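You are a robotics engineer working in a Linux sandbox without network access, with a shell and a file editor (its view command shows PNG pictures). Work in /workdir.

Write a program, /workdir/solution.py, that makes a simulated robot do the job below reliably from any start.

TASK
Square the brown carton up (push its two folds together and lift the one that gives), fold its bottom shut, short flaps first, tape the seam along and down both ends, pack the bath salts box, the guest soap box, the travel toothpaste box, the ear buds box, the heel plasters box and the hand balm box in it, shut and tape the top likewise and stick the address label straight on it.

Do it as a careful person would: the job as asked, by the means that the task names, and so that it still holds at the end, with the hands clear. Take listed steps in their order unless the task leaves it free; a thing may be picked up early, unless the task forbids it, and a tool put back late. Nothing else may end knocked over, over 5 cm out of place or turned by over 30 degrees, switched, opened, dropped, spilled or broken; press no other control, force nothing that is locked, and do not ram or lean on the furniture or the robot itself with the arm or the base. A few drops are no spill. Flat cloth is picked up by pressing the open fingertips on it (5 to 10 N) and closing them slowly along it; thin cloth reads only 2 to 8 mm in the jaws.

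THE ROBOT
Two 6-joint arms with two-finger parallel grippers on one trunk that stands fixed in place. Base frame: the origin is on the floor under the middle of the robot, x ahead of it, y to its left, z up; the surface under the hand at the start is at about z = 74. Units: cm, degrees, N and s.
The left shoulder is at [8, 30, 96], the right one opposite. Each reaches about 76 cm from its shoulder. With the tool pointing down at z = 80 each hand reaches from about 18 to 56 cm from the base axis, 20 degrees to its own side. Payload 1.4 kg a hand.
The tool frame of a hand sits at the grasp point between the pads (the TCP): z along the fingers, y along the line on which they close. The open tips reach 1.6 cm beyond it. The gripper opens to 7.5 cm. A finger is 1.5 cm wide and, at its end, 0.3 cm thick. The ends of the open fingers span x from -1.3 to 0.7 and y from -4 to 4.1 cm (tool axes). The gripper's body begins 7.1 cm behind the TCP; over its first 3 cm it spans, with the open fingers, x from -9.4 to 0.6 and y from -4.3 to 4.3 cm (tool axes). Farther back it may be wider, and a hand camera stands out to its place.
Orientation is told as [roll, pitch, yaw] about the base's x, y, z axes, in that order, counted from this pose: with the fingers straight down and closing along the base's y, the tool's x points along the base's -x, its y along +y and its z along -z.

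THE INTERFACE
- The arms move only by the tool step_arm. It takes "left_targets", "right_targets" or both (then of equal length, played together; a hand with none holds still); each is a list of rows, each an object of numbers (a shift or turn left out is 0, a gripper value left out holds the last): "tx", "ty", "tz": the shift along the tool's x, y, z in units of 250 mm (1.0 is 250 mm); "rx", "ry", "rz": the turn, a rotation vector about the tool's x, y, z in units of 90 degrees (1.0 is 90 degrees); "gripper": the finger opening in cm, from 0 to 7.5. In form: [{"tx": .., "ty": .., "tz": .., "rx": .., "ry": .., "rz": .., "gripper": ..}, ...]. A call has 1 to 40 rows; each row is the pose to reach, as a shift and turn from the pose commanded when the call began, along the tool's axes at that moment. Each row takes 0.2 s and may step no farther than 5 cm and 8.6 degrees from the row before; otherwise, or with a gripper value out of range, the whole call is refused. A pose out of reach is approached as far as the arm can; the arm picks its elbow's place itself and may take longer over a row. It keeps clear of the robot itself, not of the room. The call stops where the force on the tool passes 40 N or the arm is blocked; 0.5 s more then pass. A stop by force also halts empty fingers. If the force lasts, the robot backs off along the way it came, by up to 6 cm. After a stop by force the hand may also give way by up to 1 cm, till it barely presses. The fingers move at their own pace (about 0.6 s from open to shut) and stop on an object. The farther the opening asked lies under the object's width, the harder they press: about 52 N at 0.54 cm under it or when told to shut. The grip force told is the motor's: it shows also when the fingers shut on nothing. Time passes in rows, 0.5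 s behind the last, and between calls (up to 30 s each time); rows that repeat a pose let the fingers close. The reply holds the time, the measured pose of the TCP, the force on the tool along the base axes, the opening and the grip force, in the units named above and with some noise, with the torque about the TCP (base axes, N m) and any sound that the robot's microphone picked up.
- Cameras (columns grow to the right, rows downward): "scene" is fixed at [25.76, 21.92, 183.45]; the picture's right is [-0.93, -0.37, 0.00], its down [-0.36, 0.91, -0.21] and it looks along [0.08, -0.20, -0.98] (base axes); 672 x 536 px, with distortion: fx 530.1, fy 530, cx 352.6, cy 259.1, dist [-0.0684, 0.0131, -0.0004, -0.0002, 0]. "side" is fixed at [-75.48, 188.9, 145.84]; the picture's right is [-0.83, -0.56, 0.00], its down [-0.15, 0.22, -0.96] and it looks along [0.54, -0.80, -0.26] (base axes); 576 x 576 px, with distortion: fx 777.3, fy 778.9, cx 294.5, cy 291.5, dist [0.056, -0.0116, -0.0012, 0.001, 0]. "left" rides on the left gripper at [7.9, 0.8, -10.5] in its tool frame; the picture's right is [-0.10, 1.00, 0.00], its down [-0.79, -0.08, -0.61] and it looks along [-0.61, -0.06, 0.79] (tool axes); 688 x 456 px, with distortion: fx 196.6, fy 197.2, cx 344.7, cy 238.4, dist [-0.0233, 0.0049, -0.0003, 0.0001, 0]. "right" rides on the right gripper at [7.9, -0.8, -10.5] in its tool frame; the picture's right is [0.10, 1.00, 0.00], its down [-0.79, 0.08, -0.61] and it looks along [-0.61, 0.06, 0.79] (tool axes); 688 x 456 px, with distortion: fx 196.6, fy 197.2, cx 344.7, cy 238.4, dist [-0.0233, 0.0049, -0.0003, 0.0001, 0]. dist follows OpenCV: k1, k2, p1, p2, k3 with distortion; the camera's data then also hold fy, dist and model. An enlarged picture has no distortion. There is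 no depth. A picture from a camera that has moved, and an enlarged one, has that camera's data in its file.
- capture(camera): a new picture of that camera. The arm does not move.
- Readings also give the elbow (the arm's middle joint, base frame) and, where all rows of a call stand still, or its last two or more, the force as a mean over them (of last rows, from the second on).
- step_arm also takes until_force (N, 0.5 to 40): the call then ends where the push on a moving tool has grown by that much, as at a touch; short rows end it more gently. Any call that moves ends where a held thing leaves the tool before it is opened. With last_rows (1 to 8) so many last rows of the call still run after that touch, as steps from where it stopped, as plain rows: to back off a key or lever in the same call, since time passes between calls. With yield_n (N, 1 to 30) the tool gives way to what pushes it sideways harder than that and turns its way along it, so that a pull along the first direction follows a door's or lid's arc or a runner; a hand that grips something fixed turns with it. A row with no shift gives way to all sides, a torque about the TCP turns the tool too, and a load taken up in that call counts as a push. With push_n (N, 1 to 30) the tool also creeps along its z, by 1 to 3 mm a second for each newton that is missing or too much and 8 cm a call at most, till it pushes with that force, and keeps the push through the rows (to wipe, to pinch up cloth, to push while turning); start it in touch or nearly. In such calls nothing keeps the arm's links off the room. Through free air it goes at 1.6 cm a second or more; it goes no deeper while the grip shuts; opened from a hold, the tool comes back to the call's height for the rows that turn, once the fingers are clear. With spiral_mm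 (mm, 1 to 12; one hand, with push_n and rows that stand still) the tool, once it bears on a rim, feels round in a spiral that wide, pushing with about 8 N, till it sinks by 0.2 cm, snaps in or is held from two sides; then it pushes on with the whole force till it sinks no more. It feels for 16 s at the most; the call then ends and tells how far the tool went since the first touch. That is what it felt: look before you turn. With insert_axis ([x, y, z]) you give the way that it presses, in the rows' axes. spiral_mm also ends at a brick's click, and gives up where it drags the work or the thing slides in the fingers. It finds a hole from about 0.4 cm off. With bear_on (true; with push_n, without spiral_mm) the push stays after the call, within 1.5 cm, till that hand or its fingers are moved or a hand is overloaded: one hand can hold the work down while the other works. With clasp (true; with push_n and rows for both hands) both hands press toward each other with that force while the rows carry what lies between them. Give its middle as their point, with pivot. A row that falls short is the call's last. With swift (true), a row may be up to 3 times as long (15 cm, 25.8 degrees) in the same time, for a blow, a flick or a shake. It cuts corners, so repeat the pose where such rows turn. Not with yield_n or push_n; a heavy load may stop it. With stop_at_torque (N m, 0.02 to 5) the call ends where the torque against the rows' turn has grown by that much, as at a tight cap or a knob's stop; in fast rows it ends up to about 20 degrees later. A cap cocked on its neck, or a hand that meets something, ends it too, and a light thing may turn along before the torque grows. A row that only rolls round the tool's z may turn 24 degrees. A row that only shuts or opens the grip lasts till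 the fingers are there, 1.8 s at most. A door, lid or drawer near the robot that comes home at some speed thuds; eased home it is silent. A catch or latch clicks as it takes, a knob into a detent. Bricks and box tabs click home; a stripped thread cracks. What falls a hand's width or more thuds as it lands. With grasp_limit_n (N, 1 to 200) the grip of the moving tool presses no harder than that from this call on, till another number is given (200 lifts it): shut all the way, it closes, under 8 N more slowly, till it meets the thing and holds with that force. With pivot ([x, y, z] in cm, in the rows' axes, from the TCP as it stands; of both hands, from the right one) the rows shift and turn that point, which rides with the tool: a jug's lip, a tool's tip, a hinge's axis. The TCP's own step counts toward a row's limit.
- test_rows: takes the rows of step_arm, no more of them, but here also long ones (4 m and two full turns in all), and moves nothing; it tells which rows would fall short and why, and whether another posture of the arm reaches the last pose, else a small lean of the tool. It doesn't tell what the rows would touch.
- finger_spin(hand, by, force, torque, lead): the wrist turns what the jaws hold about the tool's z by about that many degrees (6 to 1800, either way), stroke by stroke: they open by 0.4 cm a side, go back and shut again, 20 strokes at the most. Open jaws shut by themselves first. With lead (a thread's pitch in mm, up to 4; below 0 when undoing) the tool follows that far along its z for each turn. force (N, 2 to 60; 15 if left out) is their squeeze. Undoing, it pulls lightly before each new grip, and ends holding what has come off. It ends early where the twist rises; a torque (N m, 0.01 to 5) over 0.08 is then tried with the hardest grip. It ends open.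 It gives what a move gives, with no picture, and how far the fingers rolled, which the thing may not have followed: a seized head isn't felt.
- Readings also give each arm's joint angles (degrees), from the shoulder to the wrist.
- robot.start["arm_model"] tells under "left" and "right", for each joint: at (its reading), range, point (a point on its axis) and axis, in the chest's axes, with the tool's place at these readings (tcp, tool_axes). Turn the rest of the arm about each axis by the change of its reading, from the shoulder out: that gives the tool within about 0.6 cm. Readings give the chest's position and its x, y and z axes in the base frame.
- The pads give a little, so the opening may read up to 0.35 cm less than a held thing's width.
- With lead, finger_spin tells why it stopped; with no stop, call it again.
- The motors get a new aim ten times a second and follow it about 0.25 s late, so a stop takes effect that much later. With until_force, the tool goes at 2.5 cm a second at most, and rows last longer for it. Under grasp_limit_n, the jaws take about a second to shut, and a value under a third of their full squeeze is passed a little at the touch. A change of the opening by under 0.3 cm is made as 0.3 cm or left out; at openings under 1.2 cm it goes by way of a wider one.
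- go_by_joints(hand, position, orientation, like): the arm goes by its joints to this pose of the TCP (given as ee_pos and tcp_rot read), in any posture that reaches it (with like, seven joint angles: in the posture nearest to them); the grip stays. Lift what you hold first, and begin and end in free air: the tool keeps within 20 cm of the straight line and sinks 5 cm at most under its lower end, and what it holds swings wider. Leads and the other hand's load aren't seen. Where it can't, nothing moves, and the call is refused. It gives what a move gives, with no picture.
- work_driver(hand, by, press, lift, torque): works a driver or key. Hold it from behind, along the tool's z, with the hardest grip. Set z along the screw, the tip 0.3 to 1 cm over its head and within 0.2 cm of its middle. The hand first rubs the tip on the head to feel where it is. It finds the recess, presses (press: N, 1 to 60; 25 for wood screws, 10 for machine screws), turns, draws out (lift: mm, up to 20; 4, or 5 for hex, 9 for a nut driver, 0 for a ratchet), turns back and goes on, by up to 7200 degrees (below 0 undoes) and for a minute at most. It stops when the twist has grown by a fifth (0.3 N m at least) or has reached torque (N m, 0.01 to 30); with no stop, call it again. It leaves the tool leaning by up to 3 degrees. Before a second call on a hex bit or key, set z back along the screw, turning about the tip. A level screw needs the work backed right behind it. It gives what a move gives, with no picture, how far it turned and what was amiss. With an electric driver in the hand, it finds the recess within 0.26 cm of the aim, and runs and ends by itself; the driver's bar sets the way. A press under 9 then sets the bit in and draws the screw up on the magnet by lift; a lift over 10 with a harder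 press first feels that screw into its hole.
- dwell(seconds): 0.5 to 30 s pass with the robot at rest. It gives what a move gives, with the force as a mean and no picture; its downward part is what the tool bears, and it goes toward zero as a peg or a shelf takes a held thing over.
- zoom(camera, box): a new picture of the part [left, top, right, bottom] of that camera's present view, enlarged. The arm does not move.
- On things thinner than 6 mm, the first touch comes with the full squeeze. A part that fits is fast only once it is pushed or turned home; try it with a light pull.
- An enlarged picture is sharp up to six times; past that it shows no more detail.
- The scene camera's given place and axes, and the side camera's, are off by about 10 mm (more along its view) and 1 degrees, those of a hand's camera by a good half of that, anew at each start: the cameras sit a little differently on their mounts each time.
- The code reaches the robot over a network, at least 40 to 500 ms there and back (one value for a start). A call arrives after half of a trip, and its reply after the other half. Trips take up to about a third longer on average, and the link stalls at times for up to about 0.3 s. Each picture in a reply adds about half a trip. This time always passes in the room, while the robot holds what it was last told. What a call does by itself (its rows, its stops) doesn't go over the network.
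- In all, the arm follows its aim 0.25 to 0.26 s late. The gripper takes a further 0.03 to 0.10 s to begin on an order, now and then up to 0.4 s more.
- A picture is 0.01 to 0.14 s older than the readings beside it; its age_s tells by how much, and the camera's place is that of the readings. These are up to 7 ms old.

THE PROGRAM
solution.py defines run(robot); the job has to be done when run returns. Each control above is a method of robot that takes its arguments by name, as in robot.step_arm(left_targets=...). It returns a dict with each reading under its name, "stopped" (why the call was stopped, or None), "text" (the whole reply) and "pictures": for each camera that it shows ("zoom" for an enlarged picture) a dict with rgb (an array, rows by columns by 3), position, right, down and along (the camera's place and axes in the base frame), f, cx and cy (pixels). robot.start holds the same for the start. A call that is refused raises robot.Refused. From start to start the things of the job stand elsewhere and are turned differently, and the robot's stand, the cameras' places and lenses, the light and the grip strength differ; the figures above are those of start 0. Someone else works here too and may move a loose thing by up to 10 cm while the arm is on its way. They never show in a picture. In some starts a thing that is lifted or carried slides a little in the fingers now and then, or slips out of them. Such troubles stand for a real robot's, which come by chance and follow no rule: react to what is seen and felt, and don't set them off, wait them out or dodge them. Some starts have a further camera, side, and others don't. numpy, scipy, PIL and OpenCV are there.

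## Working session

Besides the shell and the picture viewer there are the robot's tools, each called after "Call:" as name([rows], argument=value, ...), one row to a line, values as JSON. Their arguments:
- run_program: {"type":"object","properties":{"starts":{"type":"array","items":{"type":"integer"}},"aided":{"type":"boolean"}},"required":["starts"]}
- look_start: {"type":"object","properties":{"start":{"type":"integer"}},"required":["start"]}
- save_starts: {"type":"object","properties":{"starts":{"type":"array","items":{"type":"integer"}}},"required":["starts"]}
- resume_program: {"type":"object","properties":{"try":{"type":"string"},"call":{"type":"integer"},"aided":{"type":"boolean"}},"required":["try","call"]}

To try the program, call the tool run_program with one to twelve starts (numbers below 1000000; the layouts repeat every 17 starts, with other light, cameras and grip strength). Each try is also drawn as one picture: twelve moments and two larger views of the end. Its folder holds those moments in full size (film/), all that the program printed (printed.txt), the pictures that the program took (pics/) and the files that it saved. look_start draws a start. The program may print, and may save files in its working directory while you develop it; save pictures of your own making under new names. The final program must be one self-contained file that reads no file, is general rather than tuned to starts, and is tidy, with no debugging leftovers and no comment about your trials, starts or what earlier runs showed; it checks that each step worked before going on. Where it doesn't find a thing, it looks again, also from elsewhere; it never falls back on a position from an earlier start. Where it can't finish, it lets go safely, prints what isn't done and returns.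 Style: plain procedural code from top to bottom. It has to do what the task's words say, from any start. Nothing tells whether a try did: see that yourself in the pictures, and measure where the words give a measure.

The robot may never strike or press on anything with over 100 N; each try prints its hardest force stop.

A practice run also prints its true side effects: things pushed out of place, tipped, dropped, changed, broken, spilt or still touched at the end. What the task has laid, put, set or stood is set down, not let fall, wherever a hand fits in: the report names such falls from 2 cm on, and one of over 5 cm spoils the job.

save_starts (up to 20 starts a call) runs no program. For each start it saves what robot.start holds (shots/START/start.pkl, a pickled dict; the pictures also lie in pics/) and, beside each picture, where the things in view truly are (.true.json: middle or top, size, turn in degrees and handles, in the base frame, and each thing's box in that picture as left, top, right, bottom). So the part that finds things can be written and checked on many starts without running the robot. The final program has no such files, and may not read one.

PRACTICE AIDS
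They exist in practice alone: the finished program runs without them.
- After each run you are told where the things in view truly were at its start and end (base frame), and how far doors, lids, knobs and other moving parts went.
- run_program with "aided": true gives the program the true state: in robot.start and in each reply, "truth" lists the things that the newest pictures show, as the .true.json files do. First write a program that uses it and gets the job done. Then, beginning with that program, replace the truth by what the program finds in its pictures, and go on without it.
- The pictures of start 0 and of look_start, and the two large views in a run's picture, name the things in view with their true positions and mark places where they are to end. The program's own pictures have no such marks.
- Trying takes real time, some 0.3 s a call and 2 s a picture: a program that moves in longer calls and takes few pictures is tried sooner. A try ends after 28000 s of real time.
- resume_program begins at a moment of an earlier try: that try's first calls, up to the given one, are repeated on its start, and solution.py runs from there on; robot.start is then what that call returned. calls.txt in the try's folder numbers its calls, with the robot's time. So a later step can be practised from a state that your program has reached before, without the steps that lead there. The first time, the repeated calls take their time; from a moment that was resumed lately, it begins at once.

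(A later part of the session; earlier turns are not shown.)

```bash
cd /workdir && wc -l src/*.py && cat src/ORDER && ls runs | tail -12 && cat src/square.py
```

```text
   288 src/dev.py
   249 src/find.py
   292 src/fold.py
    60 src/job.py
   172 src/kin.py
    58 src/label.py
   208 src/motion.py
   240 src/pack.py
   152 src/plan.py
   324 src/see.py
   149 src/shapes.py
   100 src/square.py
   167 src/tape.py
   151 src/turn.py
  2610 total
kin motion shapes plan see find fold square turn tape pack label job
078_start8
078_start9
079_start5
080_start5
081_start5
082_start5
083_start5
084_start5
085_start5
086_start5
087_start5
088_start5


# ---------------------------------------------------------------- squaring the carton up

# For each angle between the walls: the push along the diagonal, the pushes down on the left and the right fold, the
# right fingers' tilt toward the carton, the height of the left fingertips, and how far the carton has slid along.
SQUARING = np.array([(2, 14, 6, 0, 15, 0.2, 0), (9, 22, 6, 0, 15, 0.2, 0), (15, 28, 6, 0, 15, 0.2, 0), (21, 25, 6, 0, 15, 0.2, 0),
                     (30, 18, 6, 0, 14, 0.2, 0), (50, 11, 4, 0, 10, 0.2, 0), (70, 7, 2, 0, 4, 0.4, 0), (88, 5, 0, 0, 0, 0.9, 1),
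                     (105, 4, 0, 2, -5, 0.6, 1), (120, 3, 0, 6, -8, 0.6, 1)])
SPRING_BACK = ((130, 7), (138, 6), (125, 4), (110, 2), (95, 1), (85, 0))
FINGER_BACK, FINGER_SLOPE = vec(-1.3, 0, 1.6), vec(-0.7, 0, -1)


def flat_place(pose):
    """Where the lying carton's lower wall has its middle, and its heading."""
    return point_of(pose, wall_frame("front", S.shear)[0]) * (1, 1, 0) + TABLE * Z, heading_of(pose[1][:, 0])


def squaring_place():
    return vec(47.5, np.clip(flat_place(S.pose["carton"])[0][1], -4, 5), TABLE), -90.0


def at_folds(place, heading, angle, push, left_down=1.0, down=0.0, tilt=15.0, height=0.2, leans=(8.0, 10.0)):
    """The hands' poses at the two folds. The right fold lies under the sloping back of the fingers and rises with them."""
    along, frame, (c, s) = toward(heading), turn(Z, heading + 90), cos_sin(angle)
    left = place - (11 + 0.35 * s) * along + height * Z
    right = place + (11 + 15 * c + 0.35 * s) * along + (15 * s + 0.9) * Z
    way = unit(left - right)
    left_axes = frame @ rpy(-30 - max(angle - 60, 0) / 3, -leans[0], 0)
    right_axes = frame @ turn(X, tilt) @ turn(Y, -leans[1] - 0.3 * min(angle, 70)) @ TOOL_DOWN @ turn(Z, -90)
    return {"left": placed(left, left_axes, TIP, -push * way * (1, 1, 0) - left_down * Z),
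            "right": placed(right, right_axes, FINGER_BACK + min(1.5, 0.6 + angle / 40) * FINGER_SLOPE, push * way - down * Z)}


def reach_for_folds(place, heading):
    """The hands' leans that suit this place best, and their poses just outside the folds."""
    options = np.arange(-20.0, 45, 6)
    leans, outside = [], {}
    for hand in HANDS:
        poses = [shifted(at_folds(place, heading, S.shear, 0, leans=(lean, lean))[hand][:2], -1.8 * SIDE[hand] * toward(heading)) for lean in options]
        margins = [min(margin(hand, pose, hand_balls(0), room(*CARTON_PARTS)[1:]), slack(hand, shifted(pose, 4 * Z)) / 6, 2.5) for pose in poses]
        k = np.argmax(margins - abs(options - 10) / 30)
        dbg('folds', hand, options[k], margins[k])
        leans.append(options[k])
        outside[hand] = poses[k]
    return np.array(leans), outside


def move_both(rows, **options):
    move(**{hand: [row[hand] for row in rows] for hand in HANDS}, **options)


def hands_apart():
    return norm(point_of(where("left"), TIP) - point_of(where("right"), FINGER_BACK))


def slide_flat_carton(target):
    """Take the lying carton between the fingertips and slide it to a place and heading."""
    fingers(left=0, right=0)
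    for hand, pose in reach_for_folds(*flat_place(S.pose["carton"]))[1].items():
        go(hand, shifted(pose, 4 * Z))
    stayed("carton")
    place, heading = flat_place(S.pose["carton"])
    leans, outside = reach_for_folds(place, heading)
    move(**{hand: [shifted(pose, 3 * Z), with_tip(pose, -3 * Z)] for hand, pose in outside.items()}, step=0.8)
    move_both([at_folds(place + t * (target[0] - place), heading + t * wrap(target[1] - heading), S.shear, push * (1 - S.shear / 100),
                        leans=leans + t * ((8, 10) - leans)) for t, push in ((0, 6), (0, 12), (0.25, 12), (0.5, 12), (0.75, 12), (1, 12))],
              step=1.0, swing=3.0)
    R = flat_axes(target[1])
    note_carton(on_table((target[0] - R @ wall_frame("front", S.shear)[0], R), carton_blocks()))
    dbg(fl('slid'))


def push_folds_together(strength):
    """Push the folds together, lift the right one and lead it on well past square, since the creases spring back."""
    place, heading = squaring_place()
    slide_flat_carton((place, heading))
    slide, rows, span = max(place[1] + 3, 0) * toward(heading), [], hands_apart()
    for angle, push, *others, slid in SQUARING[SQUARING[:, 0] >= S.shear - 3]:
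        rows.append(at_folds(place + slid * slide, heading, angle, strength * push, *others))
        move_both(rows[-1:], step=1.0, hold=1)
        dbg(fl(angle), hands_apart())
        if angle == 50 and S.shear < 10 and hands_apart() > span - 0.9:
            move_both([at_folds(place, heading, angle, 11) for angle in (30, 15, 2)] + [reach_for_folds(place, heading)[1]], step=1.0)
            return lift(4 * Z, *HANDS)
    move([shifted(rows[-1]["left"][:2], 14 * unit(Z - toward(heading)))])
    rows = [at_folds(place + slide, heading, angle, 0, 0, down, -8)["right"] for angle, down in SPRING_BACK]
    move(right=[row for row in rows for _ in range(2)] + [shifted(rows[-1][:2], 5 * toward(heading) + 3 * Z)], step=1.0)
    note_carton((place + slide + WIDE * Z, flat_axes(heading)), 88.0)


def square_up():
    for strength in (1.0, 1.12, 1.2):
        track()
        if S.shear > 55:
            return
        push_folds_together(strength)
        stand_by(*HANDS)
    track()
    require(S.shear > 55, "the carton stays flat")
```

```bash
cd /workdir && cat src/motion.py && cat src/job.py && cat exp/q4.py
```

```text
# ---------------------------------------------------------------- moving the arms

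class State:
    """What the program knows: the robot, its last readings and what has been measured."""


S = State()


class Trouble(Exception):
    """A step did not work."""


def require(condition, complaint):
    if not condition:
        raise Trouble(complaint)


def begin(robot):
    S.robot = robot
    S.now = robot.start
    S.flaw = {hand: np.zeros(18) for hand in HANDS}
    S.sent = {hand: read_pose(hand) for hand in HANDS}
    S.lead = {hand: np.zeros(6) for hand in HANDS}
    S.unsure = set()
    S.goal, S.load, S.held, S.grip, S.carried, S.pose, S.blocks, S.flaps = ({} for _ in range(8))
    S.shear = 2.0


def other(hand):
    return HANDS[hand == "left"]


def read_pose(hand):
    return np.array(S.now[hand + "_ee_pos"], float), rpy(*S.now[hand + "_tcp_rot"])


def sag(q):
    """How far the arm's weight bends the joints beyond their readings."""
    upper, fore, last = np.radians(np.moveaxis(np.cumsum(q[..., 1:4], -1), -1, 0))
    swing = np.radians(q[..., 4])
    return vec(0, 0.49 * np.sin(upper) + 0.37 * np.sin(fore - 0.24), 0, 0.64 * np.sin(last), 0.47 * np.cos(last) * np.sin(swing), 0)


def true_base(hand, flaw):
    """A flaw holds six joint offsets, the camera mount's shift and turn, and the arm base's; the base's told place
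    makes up for most of what the offsets would shift a hand that points down."""
    return arm_base(hand) + flaw[12:15] + 0.43 * (flaw[2] + flaw[3]) * X, from_rotvec(np.radians(flaw[15:18] - 0.9 * Y))


def pose_at(hand, q, flaw=None):
    """Where the tool truly is at these joint readings."""
    flaw = S.flaw[hand] if flaw is None else flaw
    (p, R), (base, tilt) = forward(hand, q + sag(q) + flaw[:6]), true_base(hand, flaw)
    return base + (p - arm_base(hand)) @ tilt.T, tilt @ R


def joints_at(hand, pose):
    """The joint readings that put the tool truly at this pose."""
    base, tilt = true_base(hand, S.flaw[hand])
    q = inverse(hand, arm_base(hand) + (pose[0] - base) @ tilt, tilt.T @ pose[1]) - S.flaw[hand][:6]
    return q - sag(q)


def wrench(push, lever):
    return np.r_[push, np.cross(lever, push) / 100]


def placed(point, R, offset, push=np.zeros(3)):
    """The pose that puts a point riding with the tool at a place, where it exerts a force."""
    return point - R @ offset, R, wrench(push, R @ offset)


def joints_to_send(hand, pose):
    """The joint angles to ask for a true pose; its third part, if any, is a force and torque to exert there."""
    q = joints_at(hand, pose)
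    effort = pose[2] if len(pose) > 2 else np.zeros(6)
    if hand in S.load:
        weight, centre = S.load[hand]
        effort = effort + wrench(weight * Z, pose[1] @ centre)
    return q + np.degrees(jacobian(hand, q) @ effort / JOINT_STIFFNESS)


def joint_slack(q):
    """Degrees left before the nearest joint's end; below zero where a pose is out of reach."""
    return np.minimum(q - JOINT_LOW, JOINT_HIGH - q).min(-1)


def slack(hand, pose):
    return joint_slack(joints_at(hand, pose))


def where(hand):
    return pose_at(hand, inverse(hand, *read_pose(hand)))


def aimed(hand):
    return S.goal.get(hand) or pose_at(hand, inverse(hand, *S.sent[hand]))


def gap(hand):
    return S.now[hand + "_finger_gap"]


def between(a, b, t):
    """The pose a fraction t of the way from pose a to pose b."""
    push = sum(share * pose[2] for share, pose in ((1 - t, a), (t, b)) if len(pose) > 2)
    return a[0] + t * (b[0] - a[0]), a[1] @ from_rotvec(t * rotvec(a[1].T @ b[1])), push + np.zeros(6)


def rows_between(pairs, step, swing):
    """How many rows it takes to get from the first to the second pose of all these pairs."""
    count = max(max(norm(b[0] - a[0]) / step, angle_between(a[1], b[1]) / swing) for a, b in pairs)
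    return max(1, math.ceil(count - 1e-6))


def as_row(origin, pose):
    shift = origin[1].T @ (pose[0] - origin[0]) / 25.0
    spin = rotvec(origin[1].T @ pose[1]) / (math.pi / 2)
    return dict(zip(("tx", "ty", "tz", "rx", "ry", "rz"), map(float, (*shift, *spin))))


def move(left=None, right=None, step=2.0, swing=6.0, grip=None, hold=0, **options):
    """Lead the hands through lists of true poses.

    Each joint's aim runs ahead by what its friction would hold it back."""
    paths = {hand: path for hand, path in (("left", left), ("right", right)) if path}
    require(all(slack(hand, pose) > -4 for hand, path in paths.items() for pose in path), "a place is out of reach")
    last = {hand: aimed(hand) for hand in paths}
    joints = {hand: joints_to_send(hand, last[hand]) for hand in paths}
    rows = []
    for k in range(max(len(path) for path in paths.values())):
        goal = {hand: path[min(k, len(path) - 1)] for hand, path in paths.items()}
        count = rows_between([(forward(h, joints[h]), forward(h, joints_to_send(h, goal[h]))) for h in paths], step, swing)
        for i in range(count):
            rows.append({})
            for hand in paths:
                q = joints_to_send(hand, between(last[hand], goal[hand], (i + 1) / count))
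                S.lead[hand] = np.clip(S.lead[hand] + 2 * (q - joints[hand]), -JOINT_LAG, JOINT_LAG)
                joints[hand], rows[-1][hand] = q, forward(hand, q + S.lead[hand])
        last = goal
    S.goal.update(last)
    play(rows + rows[-1:] * hold, grip, **options)


def play(rows, grip=None, **options):
    """Send rows of poses, as the motors read them, in as few calls as they allow."""
    hands, queue = list(rows[0]), []
    for before, row in zip([S.sent] + rows, rows):
        count = rows_between([(before[hand], row[hand]) for hand in hands], 4.8, 8.3)
        queue += [{hand: between(before[hand], row[hand], (i + 1) / count)[:2] for hand in hands} for i in range(count)]
    while queue:
        part = list(itertools.takewhile(lambda row: all(angle_between(S.sent[h][1], row[h][1]) < 150 for h in hands), queue[:40]))
        queue = queue[len(part):]
        call = {hand + "_targets": [as_row(S.sent[hand], row[hand]) for row in part] for hand in hands}
        for hand, opening in (grip or {}).items():
            call[hand + "_targets"][0]["gripper"] = float(opening)
        S.now = S.robot.step_arm(**call, **options)
        if S.now["stopped"] or "as far as the arm can" in S.now["text"]:
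            for hand in hands:
                way = [S.sent[hand]] + [row[hand] for row in part]
                S.sent[hand] = read_pose(hand) if "the measured one" in S.now["text"] else nearest_on(way, read_pose(hand))
                S.goal.pop(hand, None)
                S.unsure.add(hand)
            raise Trouble("a move was stopped")
        S.sent.update(part[-1])


def reset_aim(hand):
    """After a stop it is not known just where the motors aim; in free air, tell them anew."""
    p, R = S.sent[hand]
    angles = Rotation.from_matrix(R @ TOOL_DOWN).as_euler("xyz", degrees=True)
    try:
        S.now = S.robot.go_by_joints(hand=hand, position=list(map(float, p)), orientation=list(map(float, angles)))
        S.unsure.discard(hand)
    except S.robot.Refused:
        pass


def nearest_on(path, pose):
    """The pose on a path that lies nearest to the given one."""
    options = [between(a, b, t)[:2] for a, b in zip(path, path[1:]) for t in np.linspace(0, 1, 11)]
    return min(options, key=lambda o: norm(o[0] - pose[0]) + 0.1 * angle_between(o[1], pose[1]))


def fingers(rows=4, **openings):
    options = {key: openings.pop(key) for key in list(openings) if key not in HANDS}
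    play([{hand: S.sent[hand] for hand in openings}] * rows, openings, **options)


def rest(seconds=0.5):
    S.now = S.robot.dwell(seconds=seconds)


def settle(tolerance=0.15, **goals):
    """Make up for what the soft joints fall short of these poses, in free air."""
    for _ in range(3):
        paths = {}
        for hand, goal in goals.items():
            p, R = where(hand)
            if norm(goal[0] - p) > tolerance or angle_between(goal[1], R) > 6 * tolerance:
                sent = aimed(hand)
                paths[hand] = [(sent[0] + 0.7 * (goal[0] - p), from_rotvec(0.7 * rotvec(goal[1] @ R.T)) @ sent[1])]
        if not paths:
            return
        move(**paths)


# ---------------------------------------------------------------- the job

def stand_upside_down():
    track()
    raise_carton("bottom", UPSIDE_DOWN_SPOTS)
    stand_by("left")
    track()


def set_square(end, spot):
    carry_by_short_flaps(end, spot_pose(spot, end))
    stand_by(*HANDS)
    track()


def fold_long_flaps(end):
    slide_carton(end, seam_spot(end))
    break_long_flaps(end)
    look_at_flaps(LONG_FACES, end)


def lay_down():
    lay_on_side(LYING_SPOTS)
    stand_by("right")
    track()


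def stand_upright():
    raise_carton("top", UPRIGHT_SPOTS)
    stand_by("left")
    track()
    slide_carton("top", spot_pose(PACKING_SPOT, "top"))


def shut_short_top_flaps():
    for name in SLOTS:
        forget(name)
    fold_short_flaps("top")


def put_label_on():
    track()
    take_label()
    stick_label()


def clear_table():
    for name in sorted(SLOTS, key=lambda name: -abs(S.pose[name][0][1] + 7)):
        clear_away(name)


STEPS = [("find the things", survey), ("lay the tape gun ready", turn_gun), ("make room", clear_table), ("square the carton up", square_up),
         ("stand the carton on its top", stand_upside_down), ("set the carton square", set_square, "bottom", UPSIDE_DOWN_SPOTS[0]),
         ("fold the short bottom flaps", fold_short_flaps, "bottom"), ("fold the long bottom flaps", fold_long_flaps, "bottom"),
         ("tape the bottom", tape_seam, "bottom"), ("lay the carton over", lay_down), ("stand the carton upright", stand_upright),
         *((f"pack the {name}", pack_box, name) for name in SLOTS),
         ("fold the short top flaps", shut_short_top_flaps), ("fold the long top flaps", fold_long_flaps, "top"),
         ("tape the top", tape_seam, "top"), ("stick the label on", put_label_on), ("put the tape gun back", return_gun)]
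def folds(place, heading, angle, push, tilt, dz, roll, lean, ldown=6, out=0):
    along, frame, (c, s) = toward(heading), turn(Z, heading + 90), cos_sin(angle)
    left = place - (11 + out + 0.35 * s) * along + 0.2 * Z
    right = place + (11 + out + 15 * c + 0.35 * s) * along + (15 * s + 0.9+dz) * Z
    way = unit(left - right)
    return {"left": placed(left, frame @ rpy(roll, -lean, 0), TIP + 3.75 * Y, -push * way * (1, 1, 0) - ldown * Z),
            "right": placed(right, frame @ turn(X, tilt) @ turn(Y, -10 - 0.3 * angle) @ TOOL_DOWN @ turn(Z, -90), FINGER_BACK + 0.65 * FINGER_SLOPE, push * way)}
def main():
    CHEAT.add('carton'); S.quiet=1
    place=flat_place(S.pose['carton'])
    move([shifted(aimed('left'),-3*Y+Z)]); fingers(left=7.5)
    for r0,r1,(tilt,dz) in itertools.product((-33,-42,-24),(0,6),((12,-.5),(5,-.1),(20,-.3))):
        F=lambda a,p,roll=r0,**k: folds(*place,a,p,tilt,dz,roll,r1,**k)
        move_both([{h:shifted(p,2*Z) for h,p in F(2,0,r0,out=1,ldown=0).items()},F(2,0,r0,out=1,ldown=2.5),F(2,8,r0,ldown=2.5)],step=0.8); out=[]
        for a,p in ((9,13),(9,16),(9,19),(9,24)):
            move_both([F(a,p)],step=1,hold=1); c=S.robot.truth.get('brown carton',{}); out.append(f"{theta(S.robot.truth)}/{c.get('centre',[0,0,74])[2]-74:.1f}")
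        z=[point_of(where(h),TIP+3.75*Y*(h=='left'))[2].round(1) for h in HANDS]
        move_both([F(2,12,ldown=3)],step=1)
        if abs(place[0][1])>2:
            place=vec(47.5,0,TABLE),-90.; move_both([F(2,12,ldown=3)],step=1)
        move_both([F(2,0,ldown=0),F(2,0,out=2,ldown=0)],step=1)
        c=S.robot.truth.get('brown carton')
        if c: place=vec(*c['centre'][:2],TABLE),c['yaw']
        print((r0,r1,tilt,dz),z,*out,c and c['centre'][1])
        if place[0][1]>8: break
```

```bash
cd /workdir && cat src/plan.py src/shapes.py src/turn.py
```

```text
# ---------------------------------------------------------------- planning

PARK = {hand: (vec(15, 58 * SIDE[hand], 100), aim(70 * SIDE[hand], 30)) for hand in HANDS}
WATCH = np.array([40.0, 10, 112, 70, 47, -87])
JOINT_SWEEP = np.array([1.0, 1.0, 0.8, 0.45, 0.35, 0.25])


def orientations():
    """Tool axes spread evenly over all that do not point upward."""
    rings = [(heading, lean) for lean in range(0, 85, 12)
             for heading in np.linspace(0, 360, 1 + int(30 * cos_sin(lean)[1]), endpoint=False)]
    return np.array([aim(heading, lean, heading + np.arange(0, 360, 15.0)) for heading, lean in rings]).reshape(-1, 3, 3)


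ORIENTATIONS = orientations()


def room(*without):
    """The blocks of everything that stands about, but for the things named."""
    return [TABLE_TOP, STAND, MAST] + [one for name, blocks in S.blocks.items() if name not in without for one in blocks]


def riding(hand, opening=None):
    """The balls of a hand and of what it carries, in its own frame."""
    return np.vstack([hand_balls(gap(hand) if opening is None else opening), S.carried.get(hand, np.zeros((0, 4)))])


def arm_now(hand):
    return body_balls(hand, where(hand), riding(hand))


def margin(hand, pose, local, blocks, neighbour=None):
    """How much room poses leave: to the joints' ends (a cm for six degrees), to blocks and to other balls."""
    result = np.array(slack(hand, pose) / 6)
    fine = result > 0
    if fine.any():
        balls = body_balls(hand, [np.broadcast_to(pose[0], fine.shape + (3,))[fine],
                                  np.broadcast_to(pose[1], fine.shape + (3, 3))[fine]], local)
        free = clearance(balls, blocks)
        if neighbour is not None:
            free = np.minimum(free, apart(balls, neighbour) - 1.0)
        result[fine] = np.minimum(result[fine], free)
    return np.where(fine, result, result - 5)


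def smoothest(hand, stages):
    """From options (poses and their margins) for each stage of a move, the series that has room and turns least."""
    cost, last, trail = None, None, []
    for poses, margins in stages:
        own = np.maximum(2.0 - margins, 0) ** 2 + 20 * np.maximum(0.3 - margins, 0)
        kept = np.argsort(own)[:1500]
        q = joints_at(hand, pick(poses, kept))[:, 3:] / 30
        before = None
        if last is None:
            cost = own[kept]
        else:
            way = (q * q).sum(1)[:, None] + (last * last).sum(1) - 2 * q @ last.T
            total = cost + way + way ** 2
            before = total.argmin(1)
            cost = total.min(1) + own[kept]
        trail.append((kept, before))
        last = q
    k, chosen = cost.argmin(), []
    for kept, before in reversed(trail):
        chosen.insert(0, kept[k])
        k = None if before is None else before[k]
    return [pick(poses, k) for (poses, _), k in zip(stages, chosen)], min(m[k] for (_, m), k in zip(stages, chosen))


def route(a, b, clear):
    """Joint angles that lead from a to b through free air."""
    def passable(p, q):
        return clear(np.linspace(p, q, 2 + int(abs((q - p) * JOINT_SWEEP).sum() / 2.5))[1:]).all()

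    def link(tree, q):
        ranked = sorted(tree, key=lambda path: abs(np.diff(path + [q], axis=0) * JOINT_SWEEP).sum())
        return next((path + [q] for path in ranked[:6] if passable(path[-1], q)), None)

    if passable(a, b):
        return [b]
    rng = np.random.default_rng(0)
    trees = [[[a]], [[b]]]
    for spread in (5, 8, 12, 16, 20, 25, 25, 25):
        samples = a + (b - a) * rng.uniform(-0.1, 1.1, (80, 1)) + rng.normal(0, spread, (80, 6)) / np.sqrt(JOINT_SWEEP)
        samples = np.clip(samples, JOINT_LOW + 4, JOINT_HIGH - 4)
        for q in samples[clear(samples)]:
            links = [link(tree, q) for tree in trees]
            if all(links):
                return links[0][1:] + links[1][-2::-1]
            for tree, path in zip(trees, links):
                tree += [path] if path else []
    raise Trouble("the arm finds no free way")


def go(hand, pose, without=(), wanted=2.0):
    """Go to a pose by the joints, keeping clear of the room and of the other arm."""
    require(slack(hand, pose) > -2, "a place is out of reach")
    blocks, local = room(*without), riding(hand)
    neighbour = arm_now(other(hand))
    ends = np.array([joints_at(hand, aimed(hand)), joints_at(hand, pose)])

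    def distance(q):
        balls = body_balls(hand, pose_at(hand, q), local)
        return np.minimum(clearance(balls, blocks), apart(balls, neighbour) - 1.0)

    def clear(q):
        near_ends = at_ends + 0.15 * abs((q[:, None] - ends) * JOINT_SWEEP).sum(-1)
        return distance(q) >= np.minimum(wanted, near_ends.min(1))

    at_ends = distance(ends) - 0.3
    corners = [ends[0]] + route(*ends, clear)
    path = [pose_at(hand, q) for a, b in zip(corners, corners[1:]) for q in np.linspace(a, b, 2 + int(abs(b - a).max() / 4))[1:]]
    move(**{hand: path[:-1] + [pose]}, step=4.0, swing=7.5)
    if hand in S.unsure:
        reset_aim(hand)


def park(*hands):
    for hand in hands:
        go(hand, PARK[hand])


def posture(hand, q):
    """A hand's pose at joint angles that are told for the left arm."""
    return forward(hand, q * np.where(np.isin(range(6), (0, 4, 5)), SIDE[hand], 1))


def stand_by(*hands):
    """Wait beside the work, with the hand's camera on it."""
    for hand in hands:
        go(hand, posture(hand, WATCH))


def lift(by, *hands, step=2.0):
    move(**{hand: [shifted(aimed(hand)[:2], by)] for hand in hands}, step=step)


def backed_off(pose, by=4.5):
    return pose[0] - by * pose[1][..., 2], pose[1]


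def first_good(options, judge, enough=1.5):
    """The first option whose margin is enough, or else the one with the best."""
    judged = []
    for option in options:
        judged.append((judge(option), option))
        if judged[-1][0] >= enough:
            break
    dbg('first_good', len(judged), max(one[0] for one in judged))
    return max(judged, key=lambda one: one[0])[1]


# ---------------------------------------------------------------- shapes and clearance

# Balls (x, y, z, radius) in the tool frame that cover a finger, y from its inner face, and the rest of the hand.
FINGER = np.array([
    (0.25, 0.15, 1.3, 0.3), (-0.6, 0.15, 1.3, 0.3), (0.2, 0.3, 0.2, 0.4), (-0.7, 0.3, 0.2, 0.4), (-1.6, 0.3, 0.2, 0.4),
    (0.1, 0.5, -1.2, 0.5), (-1.3, 0.5, -1.2, 0.5), (-2.7, 0.5, -1.2, 0.5), (-0.1, 0.8, -2.7, 0.75),
    (-2.0, 0.8, -2.7, 0.75), (-3.8, 0.8, -2.7, 0.75), (-0.3, 1.2, -4.3, 1.0), (-2.6, 1.2, -4.3, 1.0),
    (-4.9, 1.2, -4.3, 1.0), (-0.4, 1.7, -6.2, 1.1), (-2.5, 1.7, -6.2, 1.1), (-4.6, 1.7, -6.2, 1.1),
    (-6.6, 1.7, -6.0, 1.1), (-8.6, 1.7, -6.5, 1.1)])
PALM = np.array(
    [(x, y, -8.3, 1.3) for x in (-8.3, -5.7, -3.1, -0.5) for y in (-3.3, -1.1, 1.1, 3.3)]
    + [(-4.4, 0, -11.5, 3.0), (-4.4, 0, -14.5, 3.0), (-8.2, 0, -10.4, 1.8), (-4.4, 0, -17.0, 3.6)]
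    + [(x, 0, -12.6, 0.8) for x in (-0.5, 1.0, 2.5, 4.0, 5.5, 7.0)] + [(8.5, 0, -12.1, 2.0)])
TIP = vec(-0.2, 0, 1.6)


def moved(balls, pose):
    centres = pose[0][..., None, :] + balls[:, :3] @ transposed(pose[1])
    return np.concatenate([centres, np.broadcast_to(balls[:, 3:], centres.shape[:-1] + (1,))], -1)


def hand_balls(opening, behind=9.0):
    """Balls of the hand in its own frame, with only those of the fingers that lie behind a given z."""
    finger = FINGER[FINGER[:, 2] < behind] + (0, opening / 2, 0, 0)
    return np.vstack([finger, finger * (1, -1, 1, 1), PALM])


def arm_balls(hand, q):
    (shoulder, elbow, bend, wrist, centre, _), _ = arm_chain(hand, q)
    motor = centre + 6.5 * turn(Z, q[..., 0]) @ turn(Y, q[..., 1:4].sum(-1) - 180) @ X
    links = ((0.8 * shoulder + 0.2 * elbow, elbow, 4, 4.5), (elbow, bend, 1, 6.0), (elbow, elbow, 1, 7.5),
             (bend, wrist, 5, 4.2), (wrist, centre, 2, 3.9), (wrist, motor, 2, 3.1), (centre, motor, 2, 3.1))
    centres = np.stack([a + (b - a) * (k + 1) / n for a, b, n, _ in links for k in range(n)], -2)
    radii = np.array([[r] for _, _, n, r in links for _ in range(n)])
    return np.concatenate([centres, np.broadcast_to(radii, centres.shape[:-1] + (1,))], -1)


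def body_balls(hand, pose, local):
    """Balls of the whole arm, from those that ride with its tool."""
    return np.concatenate([moved(local, pose), arm_balls(hand, joints_at(hand, pose))], -2)


def block(centre, half, R=np.eye(3)):
    return np.asarray(centre, float), R, np.asarray(half, float)


def blocks_at(pose, blocks):
    return [(*compose(pose, one), one[2]) for one in blocks]


def clearance(balls, blocks):
    """The least distance between some balls and some blocks."""
    least = np.full(balls.shape[:-2], 99.0)
    points = balls[..., :3].reshape(-1, 3)
    low, high = points.min(0, initial=999), points.max(0, initial=-999)
    for centre, R, half in blocks:
        if (abs(centre - (low + high) / 2) < abs(R) @ half + (high - low) / 2 + 9).all():
            x, y, z = abs(R.T @ (points - centre).T) - half[:, None]
            outside = np.sqrt(np.maximum(x, 0) ** 2 + np.maximum(y, 0) ** 2 + np.maximum(z, 0) ** 2)
            distance = outside + np.minimum(np.maximum(x, np.maximum(y, z)), 0)
            least = np.minimum(least, (distance.reshape(balls.shape[:-1]) - balls[..., 3]).min(-1))
    return least


def apart(a, b):
    """The least distance between two sets of balls."""
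    p, q = a[..., :3], b[..., :3]
    squares = (p * p).sum(-1)[..., None] + (q * q).sum(-1)[..., None, :] - 2 * p @ transposed(q)
    return (np.sqrt(np.maximum(squares, 0)) - a[..., 3:] - b[..., None, :, 3]).min((-1, -2))


TABLE_TOP = block((70, 0, TABLE - 5), (55, 90, 5))
STAND = block((0, 0, 86.3), (18.5, 42.5, 3.2))
MAST = block((-2.5, 0, 125), (4, 4, 40))

# The carton's frame: x to its right wall, y to its front wall, z to its top. Its shear is 90 when square.
WALL = 0.35
LONG, WIDE, HIGH = 11.35, 7.85, 5.05
FLAP = 7.55
SHORT_FACES, LONG_FACES = ("left", "right"), ("back", "front")
ENDS = {"top": 1.0, "bottom": -1.0}


def wall_frame(face, shear=90.0):
    """A wall's middle and its outward normal in the carton's frame."""
    c, s = cos_sin(shear)
    sign = 1.0 if face in ("right", "front") else -1.0
    inner, out = ((LONG - WALL) * X, np.array([s, c, 0])) if face in SHORT_FACES else ((WIDE - WALL) * np.array([-c, s, 0]), Y)
    return sign * (inner + WALL / 2 * out), sign * out


def flap_frame(face, end, angle, shear=90.0):
    """A flap's pose in the carton's frame: x along its hinge, y to its free edge, z out of its outer face."""
    middle, out = wall_frame(face, shear)
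    up = ENDS[end] * Z
    c, s = cos_sin(vec(angle))
    edge, normal = c * up - s * out, c * out + s * up
    return middle + up * (HIGH - WALL * (face in SHORT_FACES)), axes_of(np.cross(edge, normal), edge, normal)


def flap_block(face, end, angle, shear=90.0):
    hinge, axes = flap_frame(face, end, angle, shear)
    return block(hinge + axes[:, 1] * FLAP / 2, (7.2 if face in SHORT_FACES else 10.7, FLAP / 2, WALL / 2), axes)


def carton_parts(flaps, shear=90.0):
    """Blocks of the walls and of each flap; flaps maps (face, end) to an angle from the wall's line."""
    parts = {"walls": []}
    for face in SHORT_FACES + LONG_FACES:
        middle, out = wall_frame(face, shear)
        half = (WIDE - WALL, HIGH - WALL, WALL / 2) if face in SHORT_FACES else (LONG - WALL, HIGH, WALL / 2)
        parts["walls"].append(block(middle, half, axes_of(np.cross(Z, out), Z, out)))
        for end in ENDS:
            parts[face, end] = [flap_block(face, end, flaps.get((face, end), 0.0), shear)]
    return parts


CARTON_PARTS = tuple(carton_parts({}))


def note_carton(pose, shear=None):
    S.pose["carton"], S.shear = pose[:2], shear or S.shear
    for name, blocks in carton_parts(S.flaps, S.shear).items():
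        S.blocks[name] = blocks_at(pose, blocks)


def supposing(pose, judge, flaps={}):
    """What a function gives if the carton stands square at this pose, with some flaps at other angles."""
    before = S.flaps, S.pose["carton"], S.shear
    S.flaps = {**S.flaps, **flaps}
    note_carton(pose, 90.0)
    result = judge()
    S.flaps = before[0]
    note_carton(*before[1:])
    return result


def on_table(pose, blocks):
    """The pose at the height where these blocks of it rest on the table."""
    places, axes, halves = map(np.array, zip(*blocks))
    return shifted(pose, (TABLE - (point_of(pose, places)[:, 2] - (abs(pose[1][2] @ axes) * halves).sum(1)).min()) * Z)


def standing(x, y, heading, end):
    """The carton's pose when it stands with this end up: on its open top flaps, or on its shut bottom."""
    along, top = toward(heading), ENDS[end] * Z
    return vec(x, y, TABLE + HIGH + (WALL / 2 if end == "top" else FLAP)), axes_of(along, np.cross(top, along), top)


# ---------------------------------------------------------------- moving and turning the carton

def carton_blocks(*without):
    return [one for name, blocks in carton_parts(S.flaps, S.shear).items() if name not in without for one in blocks]


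def carton_margin(poses):
    """How far the carton keeps from all else at these poses."""
    points = point_of(invert(S.pose["carton"]), edge_points("carton")[::3])
    balls = np.c_[points, np.zeros(len(points))]
    return min(clearance(moved(balls, pose), room(*CARTON_PARTS)[1:]) for pose in poses)


def tumble(start, angle, place, heading):
    """The carton's poses as it is turned about its long axis, just over the table, while it goes to a place and heading."""
    spin = wrap(heading - heading_of(start[1][:, 0]), 180)
    return [shifted(on_table((start[0] + t * (place - start[0]), turn(Z, t * spin) @ start[1] @ turn(X, t * angle)), carton_blocks()),
                    0.2 * (0 < t < 1) * Z) for t in np.linspace(0, 1, 7)]


def flap_grips(face, end, alongs=(-4, 0, 4)):
    return compose(flap_frame(face, end, S.flaps.get((face, end), 0.0), S.shear), pinches(1.5, alongs))


def best_grip(hand, face, end, poses):
    """The margin and the pose, in the carton's frame, of the pinch of a flap that leaves most room through all these poses."""
    grips = flap_grips(face, end)
    margins = [margin(hand, compose(pose, grips), hand_balls(4.0), room(*CARTON_PARTS)) for pose in poses]
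    margins.append(2 * clearance(moved(hand_balls(4.0, -0.5), compose(poses[0], grips)), blocks_at(S.pose["carton"], carton_blocks((face, end)))))
    margins += [slack(hand, backed_off(compose(pose, grips))) / 6 for pose in (poses[0], poses[-1])]
    least = np.minimum.reduce(margins)
    k = np.argmax(np.minimum(least, 2.5) + 0.05 * np.mean(margins, 0))
    return least[k], pick(grips, k)


def reach_in(hand, pose, opening, back=4.5):
    """Bring the open fingers round a flap, after a last look at the carton."""
    fingers(**{hand: opening})
    go(hand, backed_off(pose, back))
    pose = compose(stayed("carton"), pose)
    move(**{hand: [pose]}, step=1.0)
    return pose


def pinched(*hands):
    require(all(0.1 < gap(hand) < 0.6 for hand in hands), "the fingers missed the flap")


def carry(hand, grip, poses):
    """Lead the pinched carton through its poses, let go of it and draw the fingers back."""
    pinched(hand)
    move(**{hand: [compose(pose, grip) for pose in poses]}, step=1.2, swing=4.0, hold=2)
    dbg(fl('carried'))
    fingers(**{hand: 3.0})
    note_carton(poses[-1])
    move(**{hand: [backed_off(compose(poses[-1], grip))]}, step=1.5)


def plan_raise(end, place, heading):
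    """The margin, the grip and the poses with which the left hand stands the lying carton up with this end on top.

    Where the hand cannot lie level it meets the upper flap askew, which bends a little."""
    start, face = S.pose["carton"], max(LONG_FACES, key=lambda face: outward(face)[2])
    way = np.sign((start[1] @ turn(X, 90.0))[2, 2]) * ENDS[end]
    poses, plans = tumble(start, 90 * way, place, heading), []
    line = point_of(compose(start, flap_frame(face, end, 0, S.shear)), (FLAP - 1.5) * Y)
    for tilt in (0, 20):
        askew = turn(start[1][:, 0], way * tilt)
        path = [(line + askew @ (start[0] - line), askew @ start[1])] + poses[1 + tilt // 15:]
        least, grip = best_grip("left", face, end, path)
        plans.append((min(least, carton_margin(poses), 2.0) - tilt / 40, grip, path))
    return max(plans, key=lambda plan: plan[0])


def raise_carton(end, spots):
    spot = first_good(spots, lambda spot: plan_raise(end, *spot)[0], 1.3)
    least, grip, poses = plan_raise(end, *spot)
    dbg('raise', spot, least, desc('left', compose(poses[0], grip)), desc('left', compose(poses[-1], grip)))
    pinch = reach_in("left", compose(poses[0], grip), 4.0)
    move([shifted(pinch, angle_between(poses[0][1], S.pose["carton"][1]) / 14 * Z)], grip={"left": 0}, step=0.5, hold=4)
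    carry("left", grip, poses[1:])


def plan_laying(place, heading):
    """The margin, the grip and the poses with which the right hand lays the carton on its near wall: it pinches
    the far top flap by its end, past the short flap."""
    start, far = S.pose["carton"], faces_for_hands(LONG_FACES)["left"]
    poses = tumble(start, 90 if far == "back" else -90, place, heading)
    inward = -seam_direction()
    pinch = point_of(compose(start, flap_frame(far, "top", 0, S.shear)), 3.2 * Y) - 10.3 * inward, aim(heading_of(inward), 50, 180)
    grip = compose(invert(start), pinch)
    hands = [compose(pose, grip) for pose in poses] + [backed_off(compose(poses[-1], grip), 5)]
    least = min(margin("right", pose, hand_balls(3.0), room(*CARTON_PARTS)) for pose in hands)
    return min(least, carton_margin(poses)), grip, poses


def lay_on_side(spots):
    def judge(spot):
        least, _, poses = plan_laying(*spot)
        return min(least, supposing(poses[-1], lambda: plan_raise("top", *UPRIGHT_SPOTS[0])[0])) if least > 0 else least

    spot = first_good(spots, judge, 1.3)
    least, grip, poses = plan_laying(*spot)
    pinch, inward = compose(poses[0], grip), -seam_direction()
    far = outward(faces_for_hands(LONG_FACES)["left"])
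    press, also = best_touch("left", roller_spot(-1, ROLLER_RADIUS - 0.5) + 5 * far, Z, body_balls("right", pinch, hand_balls(3.0)) + (0, 0, 0, 3))
    dbg('lay', spot, least, also)
    fingers(right=3.0, left=0)
    go("right", shifted(pinch, -4.5 * inward + Z))
    go("left", shifted(press, 3 * Z))
    move([press, with_tip(press, -22 * Z)], step=0.8)
    move(right=[shifted(pinch, -2.5 * inward), with_tip(pinch, 6 * inward)], step=0.6, hold=2)
    fingers(5, right=0)
    move([press], [pinch], step=0.8)
    lift(4 * Z, "left")
    stand_by("left")
    carry("right", grip, poses[1:])


def slide_carton(end, target):
    """Pinch a long flap and slide the standing carton to a pose."""
    for _ in range(3):
        if norm(target[0] - S.pose["carton"][0]) < 1.5 and angle_between(target[1], S.pose["carton"][1]) < 3.5:
            return
        poses = [between(S.pose["carton"], target, t)[:2] for t in np.linspace(0, 1, 5)]
        least, grip, hand = max([(*best_grip(hand, face, end, poses), hand) for hand in HANDS for face in LONG_FACES], key=lambda plan: plan[0])
        dbg('slide', hand, least, desc(hand, compose(poses[0], grip)), desc(hand, compose(poses[-1], grip)))
        reach_in(hand, compose(poses[0], grip), 4.0)
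        fingers(5, **{hand: 0})
        carry(hand, grip, poses[1:] + [target])
        stand_by(hand)
        track()


def spot_pose(spot, end):
    """The standing carton's pose at a place and heading, turned whichever way round is nearer."""
    heading = heading_of(S.pose["carton"][1][:, 0])
    return standing(*spot[0][:2], heading + wrap(spot[1] - heading, 180), end)


def spots(*ranges):
    return [(vec(x, y, TABLE), heading) for x, y, heading in itertools.product(*ranges)]


UPSIDE_DOWN_SPOTS = spots((44,), (-5,), (-65, -55))
LYING_SPOTS = spots((50, 47, 44), (-7, -11), (-44, -34, -54))
UPRIGHT_SPOTS = spots((47,), (-7,), (-24, -44))
PACKING_SPOT = vec(43, -15, TABLE), -65
SEAM_SPOTS = spots((50, 48, 46), (-7, -10, -13), (-26, -30, -35))
```

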